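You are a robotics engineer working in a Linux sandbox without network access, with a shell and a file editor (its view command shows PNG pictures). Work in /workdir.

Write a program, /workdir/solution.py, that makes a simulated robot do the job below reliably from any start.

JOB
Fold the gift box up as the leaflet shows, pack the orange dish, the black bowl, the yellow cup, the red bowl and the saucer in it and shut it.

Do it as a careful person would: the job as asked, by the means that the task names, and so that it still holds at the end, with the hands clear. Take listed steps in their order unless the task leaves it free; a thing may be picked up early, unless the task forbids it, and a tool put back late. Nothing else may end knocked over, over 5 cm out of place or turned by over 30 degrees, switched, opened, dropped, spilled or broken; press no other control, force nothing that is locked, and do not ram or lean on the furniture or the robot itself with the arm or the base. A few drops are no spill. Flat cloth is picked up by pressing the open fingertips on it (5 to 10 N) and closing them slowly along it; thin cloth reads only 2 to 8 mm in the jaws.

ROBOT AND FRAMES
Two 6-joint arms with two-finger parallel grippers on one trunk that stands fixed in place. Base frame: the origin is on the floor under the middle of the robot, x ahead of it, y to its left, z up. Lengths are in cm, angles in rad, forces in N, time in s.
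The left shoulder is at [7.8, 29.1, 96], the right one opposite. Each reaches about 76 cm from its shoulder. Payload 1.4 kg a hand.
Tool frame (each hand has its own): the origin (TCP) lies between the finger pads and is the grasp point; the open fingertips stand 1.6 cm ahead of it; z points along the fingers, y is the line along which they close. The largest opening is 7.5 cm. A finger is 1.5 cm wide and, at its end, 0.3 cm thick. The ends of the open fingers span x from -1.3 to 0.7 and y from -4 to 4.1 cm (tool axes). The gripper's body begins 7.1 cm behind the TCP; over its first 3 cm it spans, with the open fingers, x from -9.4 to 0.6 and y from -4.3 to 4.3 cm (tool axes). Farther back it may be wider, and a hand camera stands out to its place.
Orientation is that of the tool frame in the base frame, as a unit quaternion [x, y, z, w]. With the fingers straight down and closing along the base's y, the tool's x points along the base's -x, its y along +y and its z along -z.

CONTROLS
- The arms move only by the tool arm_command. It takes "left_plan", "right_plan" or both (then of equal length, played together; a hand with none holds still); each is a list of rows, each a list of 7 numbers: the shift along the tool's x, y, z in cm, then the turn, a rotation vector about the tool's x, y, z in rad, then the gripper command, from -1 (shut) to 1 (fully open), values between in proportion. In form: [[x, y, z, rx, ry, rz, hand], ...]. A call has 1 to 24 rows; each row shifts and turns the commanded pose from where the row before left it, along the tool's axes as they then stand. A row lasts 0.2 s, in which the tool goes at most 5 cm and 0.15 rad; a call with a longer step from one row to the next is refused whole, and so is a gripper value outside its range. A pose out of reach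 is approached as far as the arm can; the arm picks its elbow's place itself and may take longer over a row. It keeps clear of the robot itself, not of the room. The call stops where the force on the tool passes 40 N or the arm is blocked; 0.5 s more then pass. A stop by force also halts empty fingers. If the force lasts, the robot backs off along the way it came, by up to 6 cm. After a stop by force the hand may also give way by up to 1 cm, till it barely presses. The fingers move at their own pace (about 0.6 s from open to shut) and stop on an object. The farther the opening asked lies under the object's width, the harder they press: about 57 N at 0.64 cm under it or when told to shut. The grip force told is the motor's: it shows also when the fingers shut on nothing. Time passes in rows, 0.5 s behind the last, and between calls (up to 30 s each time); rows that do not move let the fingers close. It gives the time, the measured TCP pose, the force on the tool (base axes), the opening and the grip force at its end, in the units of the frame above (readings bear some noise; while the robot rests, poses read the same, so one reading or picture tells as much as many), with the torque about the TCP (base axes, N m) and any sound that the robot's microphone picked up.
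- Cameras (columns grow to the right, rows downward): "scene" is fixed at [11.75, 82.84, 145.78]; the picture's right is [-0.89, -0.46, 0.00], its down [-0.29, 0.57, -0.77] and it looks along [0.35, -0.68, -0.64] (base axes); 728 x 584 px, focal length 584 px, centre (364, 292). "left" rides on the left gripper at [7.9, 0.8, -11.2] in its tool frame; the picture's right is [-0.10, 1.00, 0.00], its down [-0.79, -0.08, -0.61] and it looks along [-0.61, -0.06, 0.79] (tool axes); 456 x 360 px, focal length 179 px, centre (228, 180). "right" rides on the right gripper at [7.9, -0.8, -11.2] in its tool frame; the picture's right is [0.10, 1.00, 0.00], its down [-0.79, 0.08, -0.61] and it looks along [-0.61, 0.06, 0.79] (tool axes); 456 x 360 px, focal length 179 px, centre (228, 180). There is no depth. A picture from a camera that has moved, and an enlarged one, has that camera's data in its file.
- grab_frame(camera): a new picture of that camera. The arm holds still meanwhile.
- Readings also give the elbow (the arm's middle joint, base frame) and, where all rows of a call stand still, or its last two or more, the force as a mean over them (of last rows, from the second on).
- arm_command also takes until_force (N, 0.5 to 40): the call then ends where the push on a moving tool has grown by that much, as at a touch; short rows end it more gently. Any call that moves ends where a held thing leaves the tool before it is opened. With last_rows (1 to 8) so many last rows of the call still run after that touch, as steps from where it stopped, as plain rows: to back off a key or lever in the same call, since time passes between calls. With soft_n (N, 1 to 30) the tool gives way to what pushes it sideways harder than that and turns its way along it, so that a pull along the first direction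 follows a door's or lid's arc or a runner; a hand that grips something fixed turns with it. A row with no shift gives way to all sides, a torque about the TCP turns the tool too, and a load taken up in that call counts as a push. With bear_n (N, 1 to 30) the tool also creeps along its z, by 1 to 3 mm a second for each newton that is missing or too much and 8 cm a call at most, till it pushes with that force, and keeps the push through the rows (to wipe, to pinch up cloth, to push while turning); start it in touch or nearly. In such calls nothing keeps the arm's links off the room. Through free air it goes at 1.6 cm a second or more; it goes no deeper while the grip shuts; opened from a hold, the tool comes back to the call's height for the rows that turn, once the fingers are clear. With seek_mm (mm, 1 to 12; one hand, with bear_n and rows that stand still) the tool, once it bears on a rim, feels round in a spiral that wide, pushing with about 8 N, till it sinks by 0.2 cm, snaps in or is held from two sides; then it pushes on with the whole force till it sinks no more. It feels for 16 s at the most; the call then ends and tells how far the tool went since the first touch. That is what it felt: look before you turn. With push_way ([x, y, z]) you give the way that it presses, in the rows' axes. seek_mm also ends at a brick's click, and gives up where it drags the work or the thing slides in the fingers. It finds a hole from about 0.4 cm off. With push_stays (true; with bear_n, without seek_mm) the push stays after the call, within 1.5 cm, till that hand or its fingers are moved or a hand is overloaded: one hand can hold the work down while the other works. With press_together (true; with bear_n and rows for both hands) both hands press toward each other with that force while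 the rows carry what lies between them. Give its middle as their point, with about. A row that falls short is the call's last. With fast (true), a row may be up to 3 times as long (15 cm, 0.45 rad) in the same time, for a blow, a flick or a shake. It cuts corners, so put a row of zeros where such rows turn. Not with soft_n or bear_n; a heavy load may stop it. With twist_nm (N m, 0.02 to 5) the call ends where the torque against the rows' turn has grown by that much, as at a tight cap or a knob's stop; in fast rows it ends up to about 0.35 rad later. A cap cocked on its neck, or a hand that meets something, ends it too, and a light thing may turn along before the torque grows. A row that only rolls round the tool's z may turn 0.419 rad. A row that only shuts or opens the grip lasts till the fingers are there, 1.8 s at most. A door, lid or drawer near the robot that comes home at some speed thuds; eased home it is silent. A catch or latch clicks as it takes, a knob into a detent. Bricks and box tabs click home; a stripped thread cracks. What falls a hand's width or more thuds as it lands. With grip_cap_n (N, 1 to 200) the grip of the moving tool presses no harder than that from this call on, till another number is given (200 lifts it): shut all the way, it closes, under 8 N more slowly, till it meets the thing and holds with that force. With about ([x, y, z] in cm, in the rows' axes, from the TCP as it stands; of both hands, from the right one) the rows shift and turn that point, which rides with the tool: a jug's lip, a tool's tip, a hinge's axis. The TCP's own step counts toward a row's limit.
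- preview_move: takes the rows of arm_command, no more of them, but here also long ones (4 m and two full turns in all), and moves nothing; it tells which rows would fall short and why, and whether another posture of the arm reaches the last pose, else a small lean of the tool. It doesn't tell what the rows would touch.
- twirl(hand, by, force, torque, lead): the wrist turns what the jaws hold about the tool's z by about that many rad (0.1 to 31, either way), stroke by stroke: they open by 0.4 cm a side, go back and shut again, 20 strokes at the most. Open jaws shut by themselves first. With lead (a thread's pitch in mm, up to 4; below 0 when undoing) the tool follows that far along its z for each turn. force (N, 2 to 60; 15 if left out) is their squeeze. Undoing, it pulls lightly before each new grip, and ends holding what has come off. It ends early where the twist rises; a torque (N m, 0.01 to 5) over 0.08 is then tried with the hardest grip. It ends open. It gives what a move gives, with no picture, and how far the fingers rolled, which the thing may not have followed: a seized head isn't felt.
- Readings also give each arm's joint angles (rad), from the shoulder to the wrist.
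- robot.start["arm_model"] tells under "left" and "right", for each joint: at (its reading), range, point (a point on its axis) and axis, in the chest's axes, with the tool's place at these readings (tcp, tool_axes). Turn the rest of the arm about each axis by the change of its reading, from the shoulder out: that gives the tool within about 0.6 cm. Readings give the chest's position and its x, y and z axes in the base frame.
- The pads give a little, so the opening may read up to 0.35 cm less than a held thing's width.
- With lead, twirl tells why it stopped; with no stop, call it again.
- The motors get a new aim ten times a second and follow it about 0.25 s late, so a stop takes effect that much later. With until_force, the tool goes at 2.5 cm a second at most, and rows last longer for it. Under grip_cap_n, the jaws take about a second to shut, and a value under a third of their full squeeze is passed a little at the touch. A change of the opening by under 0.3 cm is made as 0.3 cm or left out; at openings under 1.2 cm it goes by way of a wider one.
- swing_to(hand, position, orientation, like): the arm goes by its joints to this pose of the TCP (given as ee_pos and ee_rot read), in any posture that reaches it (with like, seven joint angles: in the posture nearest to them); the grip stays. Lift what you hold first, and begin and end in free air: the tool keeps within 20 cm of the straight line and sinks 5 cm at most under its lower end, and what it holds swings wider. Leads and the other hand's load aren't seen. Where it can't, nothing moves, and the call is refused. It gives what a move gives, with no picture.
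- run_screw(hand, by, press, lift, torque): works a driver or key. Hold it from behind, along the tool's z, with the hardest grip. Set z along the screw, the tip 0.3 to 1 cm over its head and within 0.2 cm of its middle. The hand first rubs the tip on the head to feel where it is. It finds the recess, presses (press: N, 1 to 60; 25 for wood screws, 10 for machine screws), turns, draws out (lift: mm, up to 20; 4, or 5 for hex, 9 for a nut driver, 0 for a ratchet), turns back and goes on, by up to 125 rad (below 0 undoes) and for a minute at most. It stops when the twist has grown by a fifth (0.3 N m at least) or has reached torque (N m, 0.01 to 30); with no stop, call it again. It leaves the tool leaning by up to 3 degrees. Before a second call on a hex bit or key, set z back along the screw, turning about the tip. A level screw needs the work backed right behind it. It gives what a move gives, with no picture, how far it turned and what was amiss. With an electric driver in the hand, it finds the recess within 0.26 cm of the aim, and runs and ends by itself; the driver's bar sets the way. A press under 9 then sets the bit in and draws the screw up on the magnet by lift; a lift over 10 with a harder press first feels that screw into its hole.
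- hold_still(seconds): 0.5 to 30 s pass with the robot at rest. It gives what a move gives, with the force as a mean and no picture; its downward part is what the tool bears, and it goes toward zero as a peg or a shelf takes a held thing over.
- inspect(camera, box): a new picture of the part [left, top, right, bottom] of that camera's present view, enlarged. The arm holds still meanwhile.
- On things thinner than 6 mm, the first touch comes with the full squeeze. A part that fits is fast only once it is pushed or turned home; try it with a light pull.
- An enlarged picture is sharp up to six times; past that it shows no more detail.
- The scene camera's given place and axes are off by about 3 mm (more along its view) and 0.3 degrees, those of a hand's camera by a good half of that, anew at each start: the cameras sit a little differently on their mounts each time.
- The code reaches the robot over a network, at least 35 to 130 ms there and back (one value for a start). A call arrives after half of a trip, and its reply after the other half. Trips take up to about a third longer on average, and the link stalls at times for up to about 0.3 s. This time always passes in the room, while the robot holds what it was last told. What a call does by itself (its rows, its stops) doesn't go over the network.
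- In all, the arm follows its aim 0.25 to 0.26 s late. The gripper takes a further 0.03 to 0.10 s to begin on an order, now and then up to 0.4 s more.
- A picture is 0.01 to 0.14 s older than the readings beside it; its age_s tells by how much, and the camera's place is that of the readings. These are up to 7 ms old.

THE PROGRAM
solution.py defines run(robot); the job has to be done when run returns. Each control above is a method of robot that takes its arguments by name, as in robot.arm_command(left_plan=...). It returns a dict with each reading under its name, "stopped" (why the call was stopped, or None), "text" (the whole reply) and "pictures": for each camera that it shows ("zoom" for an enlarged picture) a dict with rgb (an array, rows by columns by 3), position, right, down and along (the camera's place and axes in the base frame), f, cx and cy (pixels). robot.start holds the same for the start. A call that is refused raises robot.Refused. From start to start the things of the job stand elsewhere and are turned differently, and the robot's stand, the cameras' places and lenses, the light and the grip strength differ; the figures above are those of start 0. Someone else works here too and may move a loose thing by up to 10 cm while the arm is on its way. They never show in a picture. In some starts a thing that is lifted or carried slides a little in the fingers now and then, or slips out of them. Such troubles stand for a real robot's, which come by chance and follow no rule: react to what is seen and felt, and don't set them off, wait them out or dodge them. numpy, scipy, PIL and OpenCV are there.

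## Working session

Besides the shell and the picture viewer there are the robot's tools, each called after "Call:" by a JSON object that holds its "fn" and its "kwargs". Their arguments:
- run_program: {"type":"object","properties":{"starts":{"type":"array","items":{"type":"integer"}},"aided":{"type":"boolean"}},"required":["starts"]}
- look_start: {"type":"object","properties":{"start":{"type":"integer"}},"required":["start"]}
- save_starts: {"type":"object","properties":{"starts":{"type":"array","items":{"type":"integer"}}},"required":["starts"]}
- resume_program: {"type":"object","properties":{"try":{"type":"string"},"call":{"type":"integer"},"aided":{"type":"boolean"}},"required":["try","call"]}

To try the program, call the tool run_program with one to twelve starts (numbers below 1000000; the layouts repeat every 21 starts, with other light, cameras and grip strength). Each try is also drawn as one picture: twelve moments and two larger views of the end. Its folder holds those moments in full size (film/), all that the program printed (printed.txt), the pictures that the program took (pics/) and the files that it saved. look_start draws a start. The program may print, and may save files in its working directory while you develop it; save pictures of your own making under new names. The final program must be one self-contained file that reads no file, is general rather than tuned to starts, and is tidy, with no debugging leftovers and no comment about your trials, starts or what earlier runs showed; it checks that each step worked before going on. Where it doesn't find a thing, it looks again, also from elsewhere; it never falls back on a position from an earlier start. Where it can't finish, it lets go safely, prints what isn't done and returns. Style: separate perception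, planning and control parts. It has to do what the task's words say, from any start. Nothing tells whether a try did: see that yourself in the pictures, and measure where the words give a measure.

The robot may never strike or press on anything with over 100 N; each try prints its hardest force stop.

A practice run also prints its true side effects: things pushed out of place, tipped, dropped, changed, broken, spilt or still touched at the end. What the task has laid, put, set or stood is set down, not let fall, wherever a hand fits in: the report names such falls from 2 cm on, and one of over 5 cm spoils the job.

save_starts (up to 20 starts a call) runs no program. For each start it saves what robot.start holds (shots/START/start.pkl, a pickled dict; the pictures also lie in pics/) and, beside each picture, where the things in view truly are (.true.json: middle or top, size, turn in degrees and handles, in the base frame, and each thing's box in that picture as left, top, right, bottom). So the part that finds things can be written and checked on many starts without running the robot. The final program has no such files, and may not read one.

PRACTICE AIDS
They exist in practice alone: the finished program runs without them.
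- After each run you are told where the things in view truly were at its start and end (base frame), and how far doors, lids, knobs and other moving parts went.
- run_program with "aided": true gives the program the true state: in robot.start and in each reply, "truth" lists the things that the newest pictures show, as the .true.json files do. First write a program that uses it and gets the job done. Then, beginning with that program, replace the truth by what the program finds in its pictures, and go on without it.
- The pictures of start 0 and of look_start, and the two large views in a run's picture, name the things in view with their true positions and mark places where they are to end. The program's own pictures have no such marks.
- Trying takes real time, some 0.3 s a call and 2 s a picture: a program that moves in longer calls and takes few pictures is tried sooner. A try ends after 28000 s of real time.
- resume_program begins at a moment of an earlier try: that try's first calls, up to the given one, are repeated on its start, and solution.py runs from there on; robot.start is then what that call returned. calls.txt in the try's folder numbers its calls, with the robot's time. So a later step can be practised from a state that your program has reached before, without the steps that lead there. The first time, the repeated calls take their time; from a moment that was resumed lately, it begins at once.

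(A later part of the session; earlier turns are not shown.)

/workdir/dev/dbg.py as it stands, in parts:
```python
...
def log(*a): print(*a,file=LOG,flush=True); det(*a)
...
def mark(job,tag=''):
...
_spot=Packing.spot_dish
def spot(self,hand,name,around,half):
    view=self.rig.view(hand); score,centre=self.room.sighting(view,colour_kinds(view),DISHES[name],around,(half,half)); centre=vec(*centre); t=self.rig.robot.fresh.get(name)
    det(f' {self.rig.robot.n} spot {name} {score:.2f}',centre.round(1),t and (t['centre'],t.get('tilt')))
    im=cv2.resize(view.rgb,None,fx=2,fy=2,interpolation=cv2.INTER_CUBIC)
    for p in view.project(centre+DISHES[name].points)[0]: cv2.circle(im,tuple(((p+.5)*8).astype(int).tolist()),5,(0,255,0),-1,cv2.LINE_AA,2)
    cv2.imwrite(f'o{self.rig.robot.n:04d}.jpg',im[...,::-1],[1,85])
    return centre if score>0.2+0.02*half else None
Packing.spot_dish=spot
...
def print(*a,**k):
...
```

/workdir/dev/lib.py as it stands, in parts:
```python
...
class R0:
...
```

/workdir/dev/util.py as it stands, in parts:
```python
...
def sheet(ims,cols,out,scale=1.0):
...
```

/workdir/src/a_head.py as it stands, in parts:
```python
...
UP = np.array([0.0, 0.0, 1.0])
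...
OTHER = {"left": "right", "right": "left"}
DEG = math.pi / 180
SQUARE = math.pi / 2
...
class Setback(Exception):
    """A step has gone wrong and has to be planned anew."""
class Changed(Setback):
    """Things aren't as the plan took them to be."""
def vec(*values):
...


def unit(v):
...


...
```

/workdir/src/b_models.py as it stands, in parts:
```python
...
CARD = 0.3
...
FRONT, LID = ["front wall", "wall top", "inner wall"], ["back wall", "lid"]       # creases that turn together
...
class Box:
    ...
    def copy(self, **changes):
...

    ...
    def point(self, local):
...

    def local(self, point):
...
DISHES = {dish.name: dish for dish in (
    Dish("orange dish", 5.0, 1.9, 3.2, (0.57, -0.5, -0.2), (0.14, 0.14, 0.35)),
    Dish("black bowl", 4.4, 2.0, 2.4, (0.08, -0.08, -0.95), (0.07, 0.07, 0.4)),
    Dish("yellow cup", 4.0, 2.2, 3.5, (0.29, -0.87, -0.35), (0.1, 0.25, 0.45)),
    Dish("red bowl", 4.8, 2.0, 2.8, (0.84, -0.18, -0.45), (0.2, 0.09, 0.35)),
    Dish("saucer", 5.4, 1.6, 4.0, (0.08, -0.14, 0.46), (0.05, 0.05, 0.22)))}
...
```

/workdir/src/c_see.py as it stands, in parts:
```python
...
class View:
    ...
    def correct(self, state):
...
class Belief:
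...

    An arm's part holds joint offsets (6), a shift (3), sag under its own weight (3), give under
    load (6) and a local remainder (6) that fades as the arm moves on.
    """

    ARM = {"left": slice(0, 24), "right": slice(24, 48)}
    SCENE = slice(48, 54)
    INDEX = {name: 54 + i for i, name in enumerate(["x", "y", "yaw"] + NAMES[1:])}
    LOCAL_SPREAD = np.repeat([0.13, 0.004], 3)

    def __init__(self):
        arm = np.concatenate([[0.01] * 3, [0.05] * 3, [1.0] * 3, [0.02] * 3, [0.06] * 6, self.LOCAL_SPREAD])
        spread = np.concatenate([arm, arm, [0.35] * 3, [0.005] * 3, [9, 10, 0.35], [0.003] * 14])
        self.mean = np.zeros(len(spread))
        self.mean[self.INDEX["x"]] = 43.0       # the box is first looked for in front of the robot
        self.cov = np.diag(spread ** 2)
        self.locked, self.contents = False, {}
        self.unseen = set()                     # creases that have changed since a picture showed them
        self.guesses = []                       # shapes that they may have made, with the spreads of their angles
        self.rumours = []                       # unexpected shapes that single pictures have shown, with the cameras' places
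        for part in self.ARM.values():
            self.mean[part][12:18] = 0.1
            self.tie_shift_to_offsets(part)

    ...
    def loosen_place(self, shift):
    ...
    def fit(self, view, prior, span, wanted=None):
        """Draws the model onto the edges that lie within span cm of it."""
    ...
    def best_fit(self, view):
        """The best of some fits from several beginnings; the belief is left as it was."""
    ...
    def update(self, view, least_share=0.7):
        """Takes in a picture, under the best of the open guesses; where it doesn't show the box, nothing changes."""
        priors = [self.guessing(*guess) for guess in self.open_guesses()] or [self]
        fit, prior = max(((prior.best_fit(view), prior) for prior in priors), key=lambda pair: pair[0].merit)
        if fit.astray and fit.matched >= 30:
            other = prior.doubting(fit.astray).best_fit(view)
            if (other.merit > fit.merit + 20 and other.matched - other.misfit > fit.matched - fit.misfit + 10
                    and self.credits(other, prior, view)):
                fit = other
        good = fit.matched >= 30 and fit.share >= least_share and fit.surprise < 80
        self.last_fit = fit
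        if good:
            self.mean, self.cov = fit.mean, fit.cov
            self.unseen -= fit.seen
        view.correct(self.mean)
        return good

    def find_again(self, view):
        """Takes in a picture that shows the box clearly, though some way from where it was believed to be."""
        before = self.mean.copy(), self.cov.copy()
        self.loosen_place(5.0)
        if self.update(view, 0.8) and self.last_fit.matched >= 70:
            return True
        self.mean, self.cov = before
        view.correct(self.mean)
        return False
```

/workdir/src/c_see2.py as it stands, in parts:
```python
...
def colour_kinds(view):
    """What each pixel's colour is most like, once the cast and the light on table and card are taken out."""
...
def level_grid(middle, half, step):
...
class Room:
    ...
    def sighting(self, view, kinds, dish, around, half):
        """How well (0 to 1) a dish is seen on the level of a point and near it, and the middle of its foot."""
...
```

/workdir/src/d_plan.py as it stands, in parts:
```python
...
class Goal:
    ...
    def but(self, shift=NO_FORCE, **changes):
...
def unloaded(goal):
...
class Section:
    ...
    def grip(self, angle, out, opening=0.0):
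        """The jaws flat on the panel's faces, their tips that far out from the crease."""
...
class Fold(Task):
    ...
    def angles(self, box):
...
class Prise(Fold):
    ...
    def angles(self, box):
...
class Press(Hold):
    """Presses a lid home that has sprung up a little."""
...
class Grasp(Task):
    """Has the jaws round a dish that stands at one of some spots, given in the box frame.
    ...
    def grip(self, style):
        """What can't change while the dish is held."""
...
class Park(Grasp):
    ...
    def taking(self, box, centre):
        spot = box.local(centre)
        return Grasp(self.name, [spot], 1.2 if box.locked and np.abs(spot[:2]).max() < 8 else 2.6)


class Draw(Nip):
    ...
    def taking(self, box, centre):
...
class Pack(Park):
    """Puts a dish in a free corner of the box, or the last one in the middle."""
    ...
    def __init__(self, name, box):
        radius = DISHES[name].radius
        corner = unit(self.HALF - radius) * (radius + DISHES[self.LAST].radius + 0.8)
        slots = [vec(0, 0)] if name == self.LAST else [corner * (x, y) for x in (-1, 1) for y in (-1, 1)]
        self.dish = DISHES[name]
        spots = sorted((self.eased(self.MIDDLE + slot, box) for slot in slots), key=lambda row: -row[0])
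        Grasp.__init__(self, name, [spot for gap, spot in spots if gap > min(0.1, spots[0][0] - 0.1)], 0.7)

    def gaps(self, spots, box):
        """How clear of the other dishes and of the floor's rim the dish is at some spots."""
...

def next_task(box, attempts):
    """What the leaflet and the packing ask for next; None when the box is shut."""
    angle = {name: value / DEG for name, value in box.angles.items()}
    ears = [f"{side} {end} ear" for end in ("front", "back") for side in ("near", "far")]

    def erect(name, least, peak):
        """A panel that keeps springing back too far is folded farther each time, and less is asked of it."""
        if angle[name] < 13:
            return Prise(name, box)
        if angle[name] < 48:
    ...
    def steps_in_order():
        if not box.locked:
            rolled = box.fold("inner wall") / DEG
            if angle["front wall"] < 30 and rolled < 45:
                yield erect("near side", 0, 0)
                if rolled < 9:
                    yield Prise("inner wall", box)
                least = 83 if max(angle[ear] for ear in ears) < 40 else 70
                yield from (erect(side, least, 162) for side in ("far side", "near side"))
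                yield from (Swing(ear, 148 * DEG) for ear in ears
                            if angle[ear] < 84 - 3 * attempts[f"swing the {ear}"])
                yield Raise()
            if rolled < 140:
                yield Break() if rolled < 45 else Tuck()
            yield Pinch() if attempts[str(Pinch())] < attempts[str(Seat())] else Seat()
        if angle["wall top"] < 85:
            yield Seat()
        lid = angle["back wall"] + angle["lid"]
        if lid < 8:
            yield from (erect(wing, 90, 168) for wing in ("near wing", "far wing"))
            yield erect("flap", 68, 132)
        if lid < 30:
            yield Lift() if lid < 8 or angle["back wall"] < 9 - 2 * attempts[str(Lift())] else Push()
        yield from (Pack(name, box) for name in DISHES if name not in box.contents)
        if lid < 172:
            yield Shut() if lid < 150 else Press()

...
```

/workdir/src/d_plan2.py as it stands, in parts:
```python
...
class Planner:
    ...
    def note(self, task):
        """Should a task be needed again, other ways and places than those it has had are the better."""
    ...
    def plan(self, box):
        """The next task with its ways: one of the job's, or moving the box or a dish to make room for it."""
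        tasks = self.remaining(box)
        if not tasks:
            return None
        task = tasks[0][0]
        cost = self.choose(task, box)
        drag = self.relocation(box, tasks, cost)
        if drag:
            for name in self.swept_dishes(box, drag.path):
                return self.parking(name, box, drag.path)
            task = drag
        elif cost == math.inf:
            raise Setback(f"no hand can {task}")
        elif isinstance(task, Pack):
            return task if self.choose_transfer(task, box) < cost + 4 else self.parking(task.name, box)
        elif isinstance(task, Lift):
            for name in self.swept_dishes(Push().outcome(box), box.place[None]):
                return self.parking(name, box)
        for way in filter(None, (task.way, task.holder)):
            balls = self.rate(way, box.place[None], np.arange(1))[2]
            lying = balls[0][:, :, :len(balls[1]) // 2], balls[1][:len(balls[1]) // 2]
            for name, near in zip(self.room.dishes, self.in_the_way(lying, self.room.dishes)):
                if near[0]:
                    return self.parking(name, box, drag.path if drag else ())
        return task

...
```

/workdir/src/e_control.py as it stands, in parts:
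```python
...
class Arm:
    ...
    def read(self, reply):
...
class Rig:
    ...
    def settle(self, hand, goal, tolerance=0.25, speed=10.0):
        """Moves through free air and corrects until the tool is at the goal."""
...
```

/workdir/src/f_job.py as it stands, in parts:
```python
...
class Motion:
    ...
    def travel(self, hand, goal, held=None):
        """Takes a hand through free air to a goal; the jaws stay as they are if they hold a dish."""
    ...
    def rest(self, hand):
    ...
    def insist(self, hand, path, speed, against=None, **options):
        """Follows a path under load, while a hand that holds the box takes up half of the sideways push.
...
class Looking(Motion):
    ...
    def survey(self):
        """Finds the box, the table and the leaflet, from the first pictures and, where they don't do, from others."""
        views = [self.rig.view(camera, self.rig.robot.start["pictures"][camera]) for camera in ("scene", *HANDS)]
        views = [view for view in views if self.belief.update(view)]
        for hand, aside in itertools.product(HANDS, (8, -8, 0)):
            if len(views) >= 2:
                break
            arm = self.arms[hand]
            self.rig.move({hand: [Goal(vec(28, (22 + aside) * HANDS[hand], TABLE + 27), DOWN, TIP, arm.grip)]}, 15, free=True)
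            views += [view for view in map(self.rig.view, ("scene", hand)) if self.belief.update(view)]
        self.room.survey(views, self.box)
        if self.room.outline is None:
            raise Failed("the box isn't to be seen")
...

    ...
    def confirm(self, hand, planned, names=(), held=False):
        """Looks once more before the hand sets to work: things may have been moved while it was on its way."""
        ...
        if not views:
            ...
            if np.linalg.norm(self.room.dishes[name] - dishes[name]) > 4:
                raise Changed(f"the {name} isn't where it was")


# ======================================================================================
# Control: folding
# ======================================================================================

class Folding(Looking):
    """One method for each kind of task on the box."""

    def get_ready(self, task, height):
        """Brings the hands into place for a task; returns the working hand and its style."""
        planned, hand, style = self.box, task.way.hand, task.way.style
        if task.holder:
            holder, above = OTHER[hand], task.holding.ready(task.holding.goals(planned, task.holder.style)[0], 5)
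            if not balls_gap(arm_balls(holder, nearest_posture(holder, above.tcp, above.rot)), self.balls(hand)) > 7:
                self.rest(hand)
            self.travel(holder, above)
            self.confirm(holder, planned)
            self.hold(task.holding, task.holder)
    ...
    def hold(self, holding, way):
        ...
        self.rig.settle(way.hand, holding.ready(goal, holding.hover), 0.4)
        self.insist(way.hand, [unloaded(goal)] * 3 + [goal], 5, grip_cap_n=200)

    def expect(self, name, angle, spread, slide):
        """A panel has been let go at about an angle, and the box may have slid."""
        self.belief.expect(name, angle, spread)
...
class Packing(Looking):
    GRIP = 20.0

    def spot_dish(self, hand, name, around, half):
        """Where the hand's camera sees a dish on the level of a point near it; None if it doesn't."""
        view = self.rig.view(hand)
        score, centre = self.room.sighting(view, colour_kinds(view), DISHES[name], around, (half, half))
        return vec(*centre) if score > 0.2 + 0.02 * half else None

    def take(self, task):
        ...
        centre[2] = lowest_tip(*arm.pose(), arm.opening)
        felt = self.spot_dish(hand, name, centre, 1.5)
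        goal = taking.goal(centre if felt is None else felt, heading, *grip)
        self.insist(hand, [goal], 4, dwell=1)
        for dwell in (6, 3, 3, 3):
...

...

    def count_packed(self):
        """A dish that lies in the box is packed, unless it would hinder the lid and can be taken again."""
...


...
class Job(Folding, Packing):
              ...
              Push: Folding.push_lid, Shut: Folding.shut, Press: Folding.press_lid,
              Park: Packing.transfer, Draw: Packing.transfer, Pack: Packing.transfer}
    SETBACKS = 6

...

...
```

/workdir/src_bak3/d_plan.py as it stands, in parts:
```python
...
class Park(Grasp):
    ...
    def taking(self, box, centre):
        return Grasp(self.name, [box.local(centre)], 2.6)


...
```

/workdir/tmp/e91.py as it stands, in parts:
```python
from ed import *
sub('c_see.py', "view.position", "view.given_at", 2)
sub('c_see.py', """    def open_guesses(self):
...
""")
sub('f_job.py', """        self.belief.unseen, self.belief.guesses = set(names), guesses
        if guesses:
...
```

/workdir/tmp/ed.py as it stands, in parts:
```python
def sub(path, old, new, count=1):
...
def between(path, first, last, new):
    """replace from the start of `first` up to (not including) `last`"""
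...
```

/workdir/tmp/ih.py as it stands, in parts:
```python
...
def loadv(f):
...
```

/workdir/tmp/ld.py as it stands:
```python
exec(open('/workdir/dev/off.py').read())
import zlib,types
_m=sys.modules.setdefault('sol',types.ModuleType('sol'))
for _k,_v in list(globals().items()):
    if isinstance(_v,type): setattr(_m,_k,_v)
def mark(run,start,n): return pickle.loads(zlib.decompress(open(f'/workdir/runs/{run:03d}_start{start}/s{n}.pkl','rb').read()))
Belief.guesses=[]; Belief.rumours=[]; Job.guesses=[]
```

```bash
cd /workdir; sed -n '/^def raised_points/,/^class Planner/p' src/d_plan2.py | head -60; grep -n "^LEANS" src/*.py; sed -n '/^class Goal/,/^def unloaded/p' src/d_plan.py | head -50; sed -n '/^class Box/,/^def /p' src/b_models.py | grep -n "def \|contents"; sed -n '/^def hand_hulls/,/^def link_hulls/p' src/b_models.py
```

```text
def raised_points(box, touched=()):
    """Points of the card and the contents that stand above the table, and which of them lie on certain panels."""
    points = np.vstack([card_points(box)] + [box.point(spot) + DISHES[name].points for name, spot in box.contents.items()])
    gripped = np.zeros(len(points), bool)
    gripped[:len(CARD_PANEL)] = np.isin(CARD_PANEL, [NAMES.index(name) for name in touched])
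    raised = points[:, 2] > TABLE + 0.6
    return points[raised], gripped[raised]


def hand_margin(goal, points, gripped):
    """Clearance of the hand from the table and from points, of which some may be between the jaws."""
    local = (points - goal.tcp) @ goal.rot
    from_finger = np.column_stack([local[:, 0], np.abs(local[:, 1]) - goal.opening / 2, local[:, 2]])[~gripped]
    margin = AMPLE
    for k, planes in enumerate(HAND_PLANES):
        near = from_finger if k < 4 else local
        if len(near):
            margin = min(margin, (near @ planes[:, :3].T + planes[:, 3]).max(1).min() - (0.1 if k < 3 else 0.5))
    for k, hull in enumerate(hand_hulls(goal.opening)):
        if k not in (0, 4):
            margin = min(margin, (hull @ goal.rot[2]).min() + goal.tcp[2] - TABLE - (0.4 if k in (1, 5) else 1.0))
    return margin


def posture_margin(q):
    return np.minimum(10 * joint_margin(q) - 1, np.nan_to_num(10 * (q[..., 2] - BENT_ELBOW), nan=-9))


def balls_gap(first, second):
    """The least gap between two sets of balls, for any leading axes."""
    (a, radii), (b, other_radii) = first, second
    squares = dot(a, a)[..., None] + dot(b, b)[..., None, :] - 2 * a @ b.swapaxes(-1, -2)
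    return (np.sqrt(np.maximum(squares, 0)) - radii[:, None] - other_radii).min((-1, -2))


def platform_margin(balls):
    centres, radii = balls
    beyond = np.maximum(centres[..., [0, 2]] - vec(PLATFORM_FRONT, PLATFORM_TOP), 0)
    return (np.linalg.norm(beyond, axis=-1) - radii)[..., :-4].min(-1) - 1.5


def place_rotations(places):
    out, side = arm_plane(places[:, 2])
    return np.stack([out, side, 0 * out + UP], -1)


def at_places(points, places):
    """Points of a box that stands at the origin, for each of many places (rows of x, y and yaw)."""
    return points @ place_rotations(places).swapaxes(1, 2) + (places * vec(1, 1, 0))[:, None]


def path_between(start, end):
    count = np.linalg.norm((end - start) * vec(1, 1, 20)) + 1
    return start + steps(0, 1, 1 / count)[:, None] * (end - start)


class Way:
    """One hand and one style for a task, with the goals for a box that stands at the origin."""

    def __init__(self, hand, style, kind, goals, support, cost, tall):
src/d_plan.py:111:LEANS = np.arange(-40, 41, 10) * DEG
class Goal:
    """Where a point of the tool is truly to be, and the force it is to exert there."""

    def __init__(self, point, rot, at=TIP, opening=None, force=NO_FORCE, moment=NO_FORCE):
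        self.point, self.rot, self.at = np.asarray(point, float), rot, np.asarray(at, float)
        self.opening, self.force, self.moment = opening, np.asarray(force, float), np.asarray(moment, float)

    @property
    def tcp(self):
        return self.point - self.rot @ self.at

    def but(self, shift=NO_FORCE, **changes):
        values = {**vars(self), **changes}
        values["point"] = values["point"] + shift
        return Goal(**values)

    def backed(self, distance):
        return self.but(-distance * self.rot[:, 2])

    def toward(self, other, part):
        """The goal a part of the way to another one."""
        start = self.tcp + self.rot @ other.at
        moment = self.moment + np.cross(self.point - start, self.force)
        return Goal(start + part * (other.point - start),
                    self.rot @ turn(part * rotvec_of(self.rot.T @ other.rot)), other.at,
                    other.opening, self.force + part * (other.force - self.force), moment + part * (other.moment - moment))


def unloaded(goal):
4:    def __init__(self, x, y, yaw, angles=None, locked=False, contents=()):
7:        self.locked, self.contents = locked, dict(contents)
10:    def place(self):
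13:    def copy(self, **changes):
18:    def fold(self, name):
22:    def folded(self, name, angle):
25:    def placed(self, x, y, yaw):
26:        return Box(x, y, yaw, self.angles, self.locked, self.contents)
29:    def rot(self):
32:    def point(self, local):
35:    def local(self, point):
38:    def frames(self):
48:    def hinge(self, name):
55:def inside(outline, points):
def hand_hulls(opening):
    """The hand as convex point sets in its tool frame: two fingers of four parts, body and camera."""
    sections = [(1.6, -0.4, 0.25), (-1.0, -3.0, 1.0), (-3.4, -5.6, 2.1), (-5.0, -9.6, 2.6),
                (-7.1, -9.6, 2.2)]              # along a finger: z, least x, thickness
    hulls = []
    for side in (-1, 1):
        rings = [corners((x, 0.7), (side * opening / 2, side * (opening / 2 + t)), (z,))
                 for z, x, t in sections]
        hulls += [np.vstack(pair) for pair in zip(rings, rings[1:])]
    hulls.append(corners((-9.4, 0.7), (-4.4, 4.4), (-7.1, -10.1)))
    hulls.append(np.array([(3.0 * math.cos(a) - 4.4, 3.0 * math.sin(a), z)
                           for a in np.arange(8) * math.pi / 4 for z in (-10, -20)]))
    hulls.append(corners((-1.5, 7.0), (-1.5, 1.5), (-12.2, -13.8)))
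    hulls.append(corners((6.6, 10.0), (-2.2, 2.2), (-10.3, -13.8)))
    return hulls


def lowest_tip(tcp, rot, opening):
    return tcp[2] + (np.vstack(hand_hulls(opening)[:8:4]) @ rot[2]).min()


def wrist_motor(hand, q, pitch, wrist):
    """The far end of the motor that stands out from the wrist."""
    return wrist + np.cross(wrist - pitch, arm_plane(-HANDS[hand] * q[..., 0])[1])


def link_hulls(hand, q):
```

```bash
cd /workdir; cat > tmp/cn.py <<'E'
exec(open('/workdir/tmp/ih.py').read())
ims=[]
for run in map(int,sys.argv[1:]):
  for d in sorted(glob.glob(f'/workdir/runs/{run:03d}_start*')):
    for l in open(d+'/log.txt'):
        if not re.match(r'\d+ Shut',l): continue
        n=int(l.split()[0]); _,_,job=mark(run,int(d.split('start')[1]),n)
        f=[f for f in sorted(glob.glob(d+'/v*.pkl')) if int(f[-8:-4])>n][0]
        v,T,m0,m1=loadv(f); job.belief.mean=m1; b=job.box; v.correct(m1)
        if 'gift box' not in T: continue
        c=vec(*T['gift box']['centre']); kinds=colour_kinds(v); out=[]
        for k,dish in DISHES.items():
            s,cen=job.room.sighting(v,kinds,dish,b.point((0,0,CARD)),(9,9)); p=b.local(vec(*cen))[:2]
            e=(p-((vec(*T[k]['centre'])-c)@b.rot)[:2]) if k in T else vec(9,9)
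            out.append(f'{k[0]} {s:.2f} ({e[0]:+.1f},{e[1]:+.1f})')
        print(d[-11:],f[-8:-4],' '.join(out)); im=v.rgb.copy(); im[v.hidden>0]//=2; ims.append(im[30:300,90:370])
sheet(ims[-18:],6,'/workdir/tmp/a.png',1.0)
E
python3 tmp/cn.py 86 87
```

```text
086_start17 0681 o 0.93 (+0.0,-0.2) b 0.80 (+0.0,-0.1) y 0.20 (-0.7,-0.2) r 0.92 (-0.0,-0.1) s 0.98 (-0.1,-0.2)
086_start22 0708 o 0.89 (-0.3,+0.1) b 0.78 (-0.4,+0.1) y 0.82 (-0.4,+0.3) r 0.94 (-0.3,+0.1) s 1.00 (-0.3,+0.2)
086_start25 0629 o 0.90 (+0.0,-0.1) b 0.81 (-0.0,-0.0) y 0.84 (+0.1,-0.1) r 0.95 (-0.0,-0.2) s 1.00 (+0.0,-0.1)
086_start25 0658 o 0.82 (+0.0,-0.1) b 0.39 (+0.0,+0.1) y 0.80 (+0.0,+0.2) r 0.82 (-0.3,-0.1) s 0.96 (+0.1,+0.1)
086_start30 0663 o 0.90 (+0.0,-0.1) b 0.79 (+0.0,-0.0) y 0.83 (+0.1,+0.0) r 0.94 (-0.0,-0.1) s 1.00 (-0.0,-0.2)
086_start30 0690 o 0.92 (+0.1,-0.2) b 0.83 (+0.1,-0.1) y 0.81 (+0.2,-0.1) r 0.93 (+0.0,-0.1) s 1.00 (+0.1,-0.2)
086_start30 0729 o 0.91 (+0.0,-0.1) b 0.76 (+0.1,-0.0) y 0.23 (-0.4,+0.2) r 0.90 (+0.1,-0.1) s 1.00 (+0.0,-0.2)
086_start32 0712 o 0.89 (+0.1,-0.2) b 0.83 (+0.1,-0.2) y 0.26 (-0.5,+0.5) r 0.93 (+0.1,-0.1) s 1.00 (+0.1,-0.1)
086_start34 0637 o 0.92 (-0.0,-0.3) b 0.80 (-0.0,-0.1) y 0.81 (+0.1,-0.1) r 0.93 (+0.0,-0.2) s 1.00 (+0.1,-0.2)
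086_start35 0687 o 0.92 (-0.0,-0.2) b 0.77 (-0.0,-0.1) y 0.82 (+0.1,-0.1) r 0.93 (-0.0,-0.2) s 0.96 (-0.2,-0.5)
086_start36 0645 o 0.38 (-0.4,-0.5) b 0.82 (+0.1,-0.1) y 0.90 (+0.1,+0.2) r 0.94 (+0.0,-0.0) s 1.00 (-0.0,-0.1)
086_start39 0629 o 0.89 (-0.1,-0.2) b 0.32 (+0.0,+0.1) y 0.88 (+0.2,+0.3) r 0.93 (-0.0,-0.2) s 1.00 (-0.1,-0.1)
087_start21 0697 o 0.94 (-0.1,-0.1) b 0.58 (+0.2,+0.2) y 0.90 (+0.2,+0.3) r 0.95 (-0.0,-0.0) s 0.98 (-0.1,-0.3)
087_start33 0662 o 0.77 (+0.1,-0.2) b 0.83 (+0.0,-0.2) y 0.83 (+0.1,-0.0) r 0.95 (-0.1,-0.1) s 0.99 (-0.1,-0.2)
087_start37 0634 o 0.86 (+0.0,-0.1) b 0.86 (+0.1,-0.1) y 0.83 (+0.2,+0.0) r 0.92 (-0.0,-0.1) s 1.00 (+0.0,-0.1)
087_start44 0679 o 0.88 (+0.0,-0.1) b 0.74 (-0.1,-0.0) y 0.81 (-0.0,-0.1) r 0.94 (+0.0,-0.1) s 1.00 (-0.0,-0.1)
087_start45 0728 o 0.90 (-0.0,-0.3) b 0.85 (-0.0,-0.1) y 0.83 (+0.0,-0.2) r 0.95 (-0.0,-0.1) s 1.00 (-0.0,-0.1)
087_start45 0739 o 0.14 (-0.1,+4.0) b 0.81 (-0.6,+4.6) y 0.84 (-0.6,+4.8) r 0.61 (-0.6,+4.7) s 1.00 (-0.6,+4.6)
087_start45 0772 o 0.93 (+0.1,-0.2) b 0.42 (-0.1,+0.1) y 0.82 (+0.1,-0.1) r 0.94 (+0.0,-0.0) s 1.00 (-0.0,-0.1)
087_start45 0794 o 0.18 (+0.1,+4.0) b 0.85 (-0.3,+4.8) y 0.84 (-0.3,+5.0) r 0.32 (-0.4,+4.9) s 1.00 (-0.3,+4.9)
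087_start45 0846 o 0.93 (-0.1,-0.2) b 0.81 (+0.0,-0.2) y 0.79 (-0.1,-0.2) r 0.94 (-0.1,-0.1) s 1.00 (-0.0,-0.2)
087_start47 0698 o 0.94 (-0.1,-0.2) b 0.24 (+0.3,+0.2) y 0.78 (-0.1,+0.1) r 0.94 (-0.1,-0.2) s 1.00 (-0.1,-0.2)
087_start48 0682 o 0.92 (+0.1,-0.2) b 0.83 (+0.1,-0.1) y 0.82 (+0.1,-0.1) r 0.93 (+0.1,-0.2) s 1.00 (+0.0,-0.2)
087_start49 0829 o 0.82 (+0.0,-0.2) b 0.82 (+0.1,-0.2) y 0.89 (+0.3,+0.2) r 0.70 (+0.0,+0.1) s 0.99 (-0.0,-0.1)
087_start50 0638 o 0.86 (-0.1,-0.2) b 0.86 (+0.1,-0.2) y 0.81 (+0.0,-0.1) r 0.94 (-0.1,-0.1) s 0.99 (-0.0,-0.1)
087_start52 0821 o 0.88 (+0.1,-0.3) b 0.75 (-0.0,-0.2) y 0.89 (+0.1,+0.0) r 0.96 (+0.0,-0.2) s 1.00 (+0.0,-0.2)
087_start61 0677 o 0.89 (-0.0,-0.3) b 0.77 (-0.0,-0.1) y 0.83 (-0.0,-0.2) r 0.93 (-0.1,-0.1) s 1.00 (-0.0,-0.2)
087_start62 0701 o 0.89 (+0.0,-0.1) b 0.77 (+0.0,-0.1) y 0.90 (+0.2,+0.2) r 0.95 (+0.0,-0.1) s 1.00 (-0.0,-0.1)
```

View /workdir/tmp/a.png

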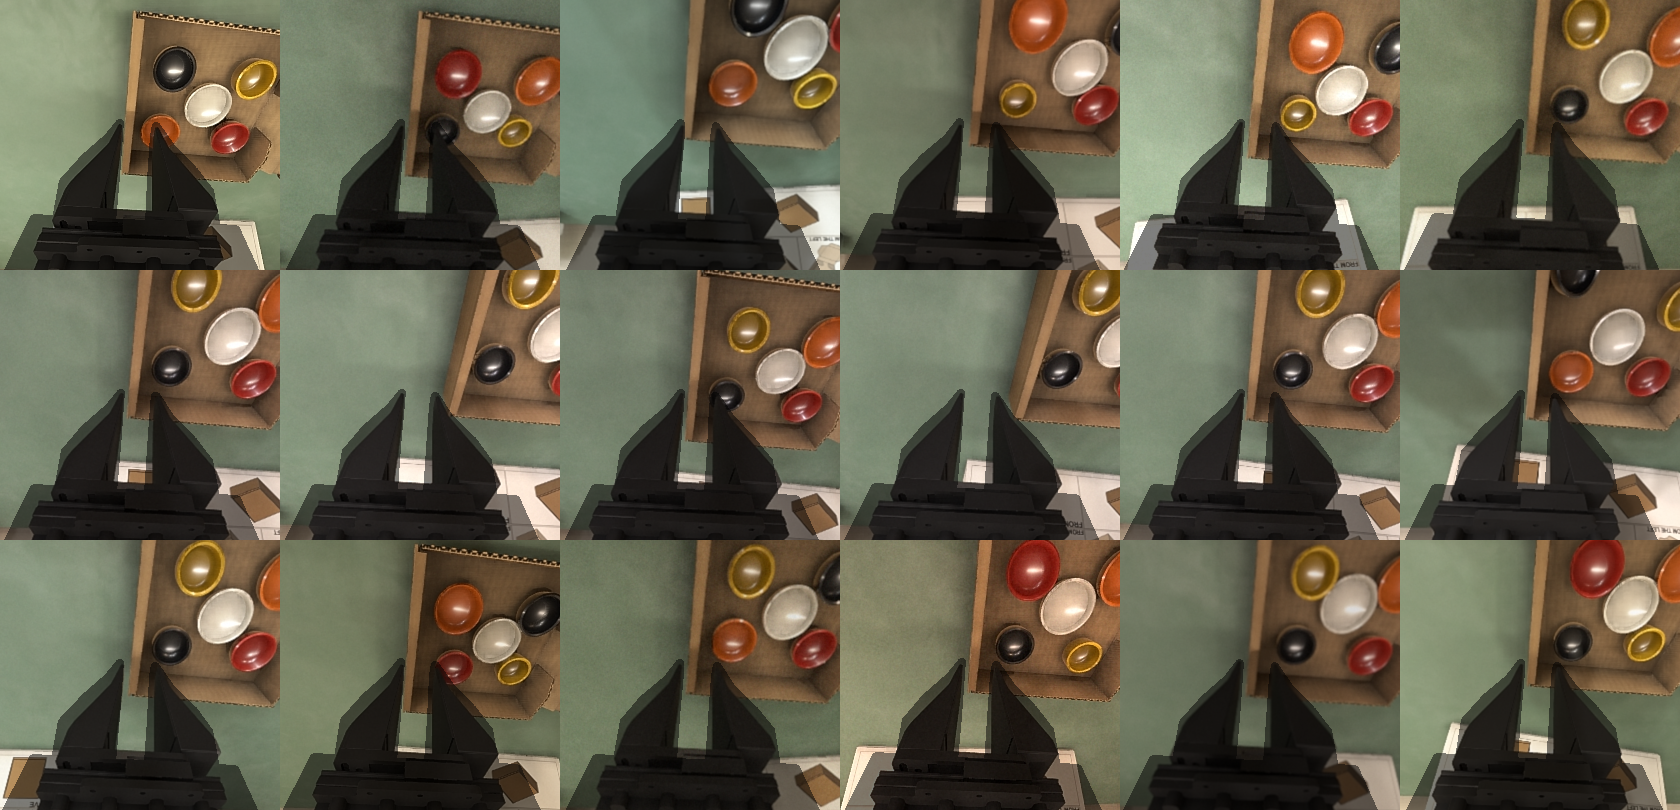

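```bash
cd /workdir; sed -n '/^class Slide/,/^class /p' src/d_plan.py | head -14; sed -n '/^class Box/,/^def /p' src/b_models.py | sed -n 12,28p; cat > tmp/e88.py <<'E'
from ed import *
# --- first sight, scene watchdog
sub('c_see.py','''    LOCAL_SPREAD = np.repeat([0.13, 0.004], 3)
''','''    LOCAL_SPREAD, SCENE_SPREAD = np.repeat([0.13, 0.004], 3), np.repeat([0.35, 0.005], 3)
''')
sub('c_see.py','[arm, arm, [0.35] * 3, [0.005] * 3, [9, 10, 0.35]','[arm, arm, self.SCENE_SPREAD, [9, 10, 0.35]')
sub('c_see.py','''            self.unseen -= fit.seen
        view.correct(self.mean)
        return good
''','''            self.unseen -= fit.seen
            if (np.abs(self.mean[self.SCENE]) > 3.5 * self.SCENE_SPREAD).any():
                self.forget_scene_camera()
        view.correct(self.mean)
        return good

    def forget_scene_camera(self):
        """Only a false fit can have made its error that large."""
        self.mean[self.SCENE], self.cov[self.SCENE], self.cov[:, self.SCENE] = 0, 0, 0
        self.cov[self.SCENE, self.SCENE] = np.diag(self.SCENE_SPREAD ** 2)

    def take_in(self, views, known):
        """Takes in pictures, the clearest first, and that one beyond doubt if none has shown the box yet.

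        Returns those that show it.
        """
        shown = []
        for view in sorted(views, key=lambda view: -self.best_fit(view).merit):
            if self.update(view, 0.7 if known or shown else 0.85):
                shown.append(view)
        return shown
''')
sub('f_job.py','''        views = [view for view in views if self.belief.update(view)]
''','''        views = self.belief.take_in(views, False)
''')
sub('f_job.py','''            views += [view for view in map(self.rig.view, ("scene", hand)) if self.belief.update(view)]
''','''            views += self.belief.take_in([self.rig.view("scene"), self.rig.view(hand)], bool(views))
''')
# --- holder's grip
sub('f_job.py','''        self.insist(way.hand, [unloaded(goal)] * 3 + [goal], 5, grip_cap_n=200)
''','''        self.insist(way.hand, [unloaded(goal)] * 3 + [goal], 5, grip_cap_n=200)
        if isinstance(holding, Steady) and self.arms[way.hand].opening < 0.4:
            raise Setback("the jaws have missed the front wall")
''')
# --- taking
sub('f_job.py','''    def spot_dish(self, hand, name, around, half):
        """Where the hand's camera sees a dish on the level of a point near it; None if it doesn't."""
        view = self.rig.view(hand)
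        score, centre = self.room.sighting(view, colour_kinds(view), DISHES[name], around, (half, half))
        return vec(*centre) if score > 0.2 + 0.02 * half else None
''','''    def spot_dish(self, hand, name, around, half, least=0.2):
        """Where the hand's camera sees a dish on the level of a point near it; None if it doesn't."""
        view = self.rig.view(hand)
        score, centre = self.room.sighting(view, colour_kinds(view), DISHES[name], around, (half, half))
        return vec(*centre) if score > least + 0.02 * half else None
''')
sub('f_job.py','''        felt = self.spot_dish(hand, name, centre, 1.5)
        goal = taking.goal(centre if felt is None else felt, heading, *grip)
''','''        felt = self.spot_dish(hand, name, centre + self.PAD_GIVE * UP, 1.5, 0.6)
        if felt is not None:                    # the more the hand leans, the more a small error of the level tells
            centre[:2] += (felt - centre)[:2] * (1.0 if grip[0] < 18 * DEG else 0.4)
        goal = taking.goal(centre, heading, *grip)
''')
sub('f_job.py','    GRIP = 20.0\n','    GRIP, PAD_GIVE = 20.0, 0.15\n')
sub('../dev/dbg.py','def spot(self,hand,name,around,half):','def spot(self,hand,name,around,half,least=0.2):')
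sub('../dev/dbg.py','score>0.2+0.02*half','score>least+0.02*half')
# --- contents
sub('b_models.py','''    def placed(self, x, y, yaw):
''','''    def without(self, dish):
        box = self.copy()
        del box.contents[dish]
        return box

    def in_lids_way(self):
        """The packed dishes that the flap or a wing would come down on."""
        return [name for name, (x, y, _) in self.contents.items() if max(abs(x) - 0.2, -y) + DISHES[name].radius > 7.15]

    def placed(self, x, y, yaw):
''')
sub('d_plan.py','''        spot = box.local(centre)
        return Grasp(self.name, [spot], 1.2 if box.locked and np.abs(spot[:2]).max() < 8 else 2.6)
''','''        return Grasp(self.name, [box.local(centre)], 2.6)
''')
sub('d_plan.py','''        slots = [vec(0, 0)] if name == self.LAST else [corner * (x, y) for x in (-1, 1) for y in (-1, 1)]
''','''        slots = [corner * (x, y) for x in (-1, 1) for y in (-1, 1)] + [vec(0, 0)] * (name == self.LAST)
''')
sub('d_plan.py','''def next_task(box, attempts):
''','''class Nudge(Hold):
    """Draws a packed dish out of the lid's way, with the shut fingertips inside it."""

    brush = 0.4

    def __init__(self, name, box):
        start, radius, others = box.contents[name], DISHES[name].radius, box.without(name)
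        super().__init__([tuple(start[:2])], 0.0)
        spots = level_grid(vec(*Pack.MIDDLE, CARD), Pack.HALF - radius, 0.2).reshape(-1, 3)
        merit = Pack(name, others).gaps(spots, others) - 0.15 * np.linalg.norm(spots - start, axis=1)
        self.name, self.spot = name, spots[merit.argmax()]
        self.stroke = self.spot - start + unit(self.spot - start) * (radius - 1.3)

    def shapes(self, box):
        return [box.without(self.name)]

    def outcome(self, box):
        box = box.copy()
        box.contents[self.name] = self.spot
        return box

    def goals(self, box, style):
        within = super().goals(box, style)[0].but(UP)
        return [within, within.but(box.rot @ self.stroke), within.but(7 * UP)]


def next_task(box, attempts):
''')
sub('d_plan.py','''        if lid < 172:
''','''        if lid < 90:
            yield from (Nudge(name, box) for name in box.in_lids_way() if attempts[f"nudge the {name}"] < 3)
        if lid < 175 - attempts[str(Press())]:
''')
sub('d_plan2.py','''        elif cost == math.inf:
            raise Setback''','''        elif cost == math.inf:
            self.note(task)
            raise Setback''')
sub('f_job.py','''                raise Changed(f"the {name} isn't where it was")


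# ====''','''                raise Changed(f"the {name} isn't where it was")
        if not held and sum(self.box.angles[name] for name in LID) < SQUARE:
            self.check_contents(views[0])

    def check_contents(self, view):
        """Notes where the packed dishes are, as they may have pushed each other aside."""
        before, contents = self.box, self.belief.contents
        kinds = colour_kinds(view) if contents else None
        for name in contents:
            score, centre = self.room.sighting(view, kinds, DISHES[name], before.point(CARD * UP), (9, 9))
            spot = vec(*before.local(vec(*centre))[:2], CARD)
            if score > 0.2 and np.abs(spot).max() < 7.5:
                contents[name] = spot
        for name in self.box.in_lids_way():
            if name not in before.in_lids_way() or np.linalg.norm(contents[name] - before.contents[name]) > 1:
                raise Changed(f"the {name} has got into the lid's way")


# ====''')
between('f_job.py','    def count_packed(self):','\n\n# =====','''    def nudge(self, task):
        hand, style = task.way.hand, task.way.style
        self.rest(OTHER[hand])
        self.travel(hand, task.goals(self.box, style)[-1])
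        self.confirm(hand, self.box)
        within, drawn, _ = task.goals(self.box, style)
        self.rig.settle(hand, within.but(2 * UP), 0.2, 8)
        self.insist(hand, [within, within, drawn], 3, dwell=1)
        self.insist(hand, [drawn.but(0.5 * unit(within.point - drawn.point) + height * UP) for height in (0, 7)], 5, free=True)
        self.belief.contents[task.name] = task.spot
        self.belief.loosen_place(0.3)
        self.confirm(hand, self.box)

    def count_packed(self):
        """A dish that is seen to lie in the box is packed."""
        for name, centre in list(self.room.dishes.items()):
            spot = self.box.local(centre)
            if self.belief.locked and np.abs(spot[:2]).max() < 7.5:
                self.belief.contents[name] = vec(*spot[:2], CARD)
                del self.room.dishes[name]
''')
sub('f_job.py','Pack: Packing.transfer}','Pack: Packing.transfer, Nudge: Packing.nudge}')
E
cd tmp && python3 e88.py && cd .. && OMP_NUM_THREADS=1 python3 - <<'E'
exec(open('/workdir/dev/lib.py').read())
for n in (45,12,14,26,2,54):
    r=R0(n); r.Refused=KeyError; job=Job(r); t0=time.time(); job.survey(); b=job.belief; t=r.truth['gift box']
    print(n,round(math.hypot(t['centre'][0]-b.box.x,t['centre'][1]-b.box.y),1),(b.mean[48:54]/b.SCENE_SPREAD).round(1),len(job.room.dishes),round(time.time()-t0,1))
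E
```

```text
class Slide(Steady):
    """Does the same for the box, holding it by the finished front wall."""

    path, tries = None, 50

    def __init__(self):
        super().__init__(3.0)


class Fold(Task):

    def copy(self, **changes):
        box = self.placed(*self.place)
        box.angles.update(changes)
        return box

    def fold(self, name):
        """A panel's angle; the inner wall's is taken over both creases at the top of the front wall."""
        return sum(self.angles[crease] for crease in creases_of(name))

    def folded(self, name, angle):
        return self.copy(**dict.fromkeys(creases_of(name), angle / len(creases_of(name))))

    def placed(self, x, y, yaw):
        return Box(x, y, yaw, self.angles, self.locked, self.contents)

    @property
45 0.1 [-0.2 -0.2  0.  -0.5  0.3  0.1] 5 6.9
12 0.2 [-0.5  0.3  0.1  0.4  0.1 -0.1] 5 7.1
14 0.1 [ 0.1  0.1 -0.1 -0.2  0.7  0.1] 5 4.2
26 0.1 [-0.1 -0.2  0.8 -0.9 -0.3 -0.2] 5 5.0
2 0.4 [-0.  -0.   0.1 -0.1 -0.3 -0.3] 5 4.6
54 0.1 [-0.3  0.3  0.4  0.7 -0.2  0.3] 4 9.1
```

```bash
cd /workdir; for f in runs/08[2-7]_*/detail.txt; do awk -v f=$f '/^## /{p=($3=="Draw")} p&&/spot|^##/{print substr($0,1,110)}' $f; done | head -40; echo; for s in 33 37; do awk '/^## [0-9]+ Pack od/{p=1} /^## [0-9]+ Pack bb/{p=0} p&&/spot|^##|!/' runs/087_start$s/detail.txt | cut -c1-120; done; awk '/^## /{p=($3=="Park" && $4=="rb")} p&&/spot|^##|!/' runs/087_start52/detail.txt | cut -c1-120
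```

```text
## 901 Draw rb l(0.3,0.5,1.0) None
 903 spot red bowl 0.95 [64.4 58.1 74. ] ([66.2, 57.6, 75.0], 180)
 907 spot red bowl 0.85 [64.2 58.5 74. ] ([66.2, 57.6, 75.0], 180)
 909 spot red bowl 0.18 [64.2 58.8 74.2] ([66.2, 57.6, 75.0], 180)
 919 spot red bowl 0.00 [44.5 52.7 74. ] ([66.2, 57.6, 75.0], 180)
## 923 Draw rb l(0.3,0.5,1.0) None
 925 spot red bowl 0.94 [64.3 58.2 74. ] ([66.2, 57.6, 75.0], 180)
 927 spot red bowl 0.75 [64.1 58.6 74. ] ([66.2, 57.6, 75.0], 180)
 929 spot red bowl 0.14 [64.1 58.9 74.3] ([66.2, 57.6, 75.0], 180)
 940 spot red bowl 0.00 [44.5 52.7 74. ] ([66.4, 57.8, 75.0], 180)
## 944 Draw rb l(0.3,0.5,1.0) None
 947 spot red bowl 0.94 [64.4 58.1 74. ] ([66.4, 57.8, 75.0], 180)
 950 spot red bowl 0.88 [64.2 58.5 74. ] ([66.4, 57.8, 75.0], 180)
 952 spot red bowl 0.19 [64.5 59.1 74.2] ([66.5, 57.8, 75.0], 180)
 962 spot red bowl 0.00 [44.5 52.7 74. ] ([66.6, 57.8, 75.0], 180)
## 966 Draw rb l(0.3,0.5,1.0) None
 968 spot red bowl 0.97 [64.6 58.1 74. ] ([66.6, 57.8, 75.0], 180)
 971 spot red bowl 0.89 [64.4 58.5 74. ] ([66.6, 57.8, 75.0], 180)
 973 spot red bowl 0.22 [64.7 59.1 74.2] ([66.6, 57.8, 75.0], 180)
 984 spot red bowl 0.00 [44.5 52.7 74. ] ([66.7, 57.8, 75.0], 180)
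## 988 Draw rb l(0.5,0.5,1.0) None
 991 spot red bowl 0.95 [64.6 58.1 74. ] ([66.7, 57.8, 75.0], 180)
 994 spot red bowl 0.89 [64.4 58.5 74. ] ([66.7, 57.8, 75.0], 180)
 996 spot red bowl 0.33 [64.4 58.8 74.3] ([66.8, 57.9, 75.0], 180)
 1007 spot red bowl 0.00 [44.5 52.7 74. ] ([66.8, 57.9, 75.0], 180)
## 1010 Draw rb l(0.3,0.5,1.0) None
 1013 spot red bowl 0.94 [64.7 58.3 74. ] ([66.8, 57.9, 75.0], 180)
 1016 spot red bowl 0.86 [64.5 58.7 74. ] ([66.8, 57.9, 75.0], 180)
 1018 spot red bowl 0.30 [64.5 59.  74.2] ([66.8, 57.9, 75.0], 180)
 1029 spot red bowl 0.00 [44.5 52.7 74. ] ([66.8, 57.9, 75.0], 180)
## 1033 Draw rb l(0.3,0.5,1.0) None
 1036 spot red bowl 0.95 [64.8 58.1 74. ] ([66.8, 57.9, 75.0], 180)
 1040 spot red bowl 0.77 [64.6 58.5 74. ] ([66.8, 57.9, 75.0], 180)
 1042 spot red bowl 0.27 [64.9 59.1 74.2] ([67.0, 57.9, 75.0], 180)
 1053 spot red bowl 0.00 [44.5 52.7 74. ] ([67.0, 57.9, 75.0], 180)
## 571 Draw bb r(0.0,0.5,1.0) None
 574 spot black bowl 0.78 [ 71.9 -36.7  74. ] ([72.3, -36.2, 75.0], 0)
 577 spot black bowl 0.51 [ 72.  -36.6  74. ] ([72.3, -36.2, 75.0], 0)
 579 spot black bowl 0.15 [ 72.6 -37.2  74. ] ([72.2, -36.4, 75.2], 6)
 590 spot black bowl 0.00 [ 48.5 -35.3  74. ] ([74.8, -34.4, 75.0], 0)

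## 519 Pack od r(5.5,0.0) None
 522 spot orange dish 0.92 [ 53.9 -29.2  74. ] ([53.2, -29.3, 74.9], 0)
 526 spot orange dish 0.00 [ 55.2 -28.5  74. ] ([57.8, -37.9, 74.9], 0)
  ! pack the orange dish: the orange dish can't be seen from close by
## 529 Pack od r(2.1,0.0) None
 532 spot orange dish 0.76 [ 58.3 -37.7  74. ] ([57.8, -37.9, 74.9], 0)
  ! pack the orange dish: the orange dish isn't where it was
## 533 Slide box r(3.1) None
## 543 Pack od r(0.8,-0.1) None
 546 spot orange dish 0.88 [ 58.7 -37.7  74. ] ([57.8, -37.9, 74.9], 0)
 550 spot orange dish 0.89 [ 58.8 -37.5  74. ] ([57.8, -37.9, 74.9], 0)
 552 spot orange dish 0.72 [ 59.1 -38.1  73.7] ([57.8, -37.9, 74.9], 0)
 563 spot orange dish 0.86 [ 28.1 -11.8  74.3] ([27.5, -12.0, 75.2], 0)
## 497 Pack od r(5.5,0.0) None
 500 spot orange dish 0.92 [ 28.6 -40.7  74. ] ([28.5, -40.2, 74.9], 0)
 504 spot orange dish 0.00 [ 30.2 -39.7  74. ] ([30.1, -50.0, 74.9], 0)
  ! pack the orange dish: the orange dish can't be seen from close by
## 506 Pack od r(2.1,0.0) None
 508 spot orange dish 0.38 [ 30.3 -50.1  74. ] ([30.1, -50.0, 74.9], 0)
  ! pack the orange dish: the orange dish isn't where it was
## 521 Slide box r(3.1) None
## 530 Pack od r(0.8,-0.1) None
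 532 spot orange dish 0.90 [ 30.  -50.5  74. ] ([30.1, -50.0, 74.9], 0)
 535 spot orange dish 0.92 [ 30.1 -50.4  74. ] ([30.1, -50.0, 74.9], 0)
 537 spot orange dish 0.89 [ 29.9 -50.6  74.4] ([30.1, -50.0, 74.9], 0)
 549 spot orange dish 0.91 [37.5 -3.5 74.3] ([37.5, -3.3, 75.2], 0)
## 661 Park rb l(0.0,0.4) None
 663 spot red bowl 0.94 [56.2 10.3 74. ] ([56.1, 9.8, 75.0], 0)
  ! park the red bowl: the red bowl isn't where it was
## 664 Park rb l(0.5,0.4) None
 666 spot red bowl 0.91 [53.1  6.9 74. ] ([53.1, 6.4, 75.0], 0)
  ! park the red bowl: the red bowl isn't where it was
## 667 Park rb l(1.3,0.4) None
 669 spot red bowl 0.93 [52.9  6.  74. ] ([53.1, 6.4, 75.0], 0)
 673 spot red bowl 0.91 [53.1  6.2 74. ] ([53.1, 6.4, 75.0], 0)
 675 spot red bowl 0.97 [53.7  6.3 73.7] ([53.1, 6.4, 75.0], 0)
 685 spot red bowl 0.97 [44.3 45.1 74. ] ([44.4, 45.2, 75.0], 0)
```

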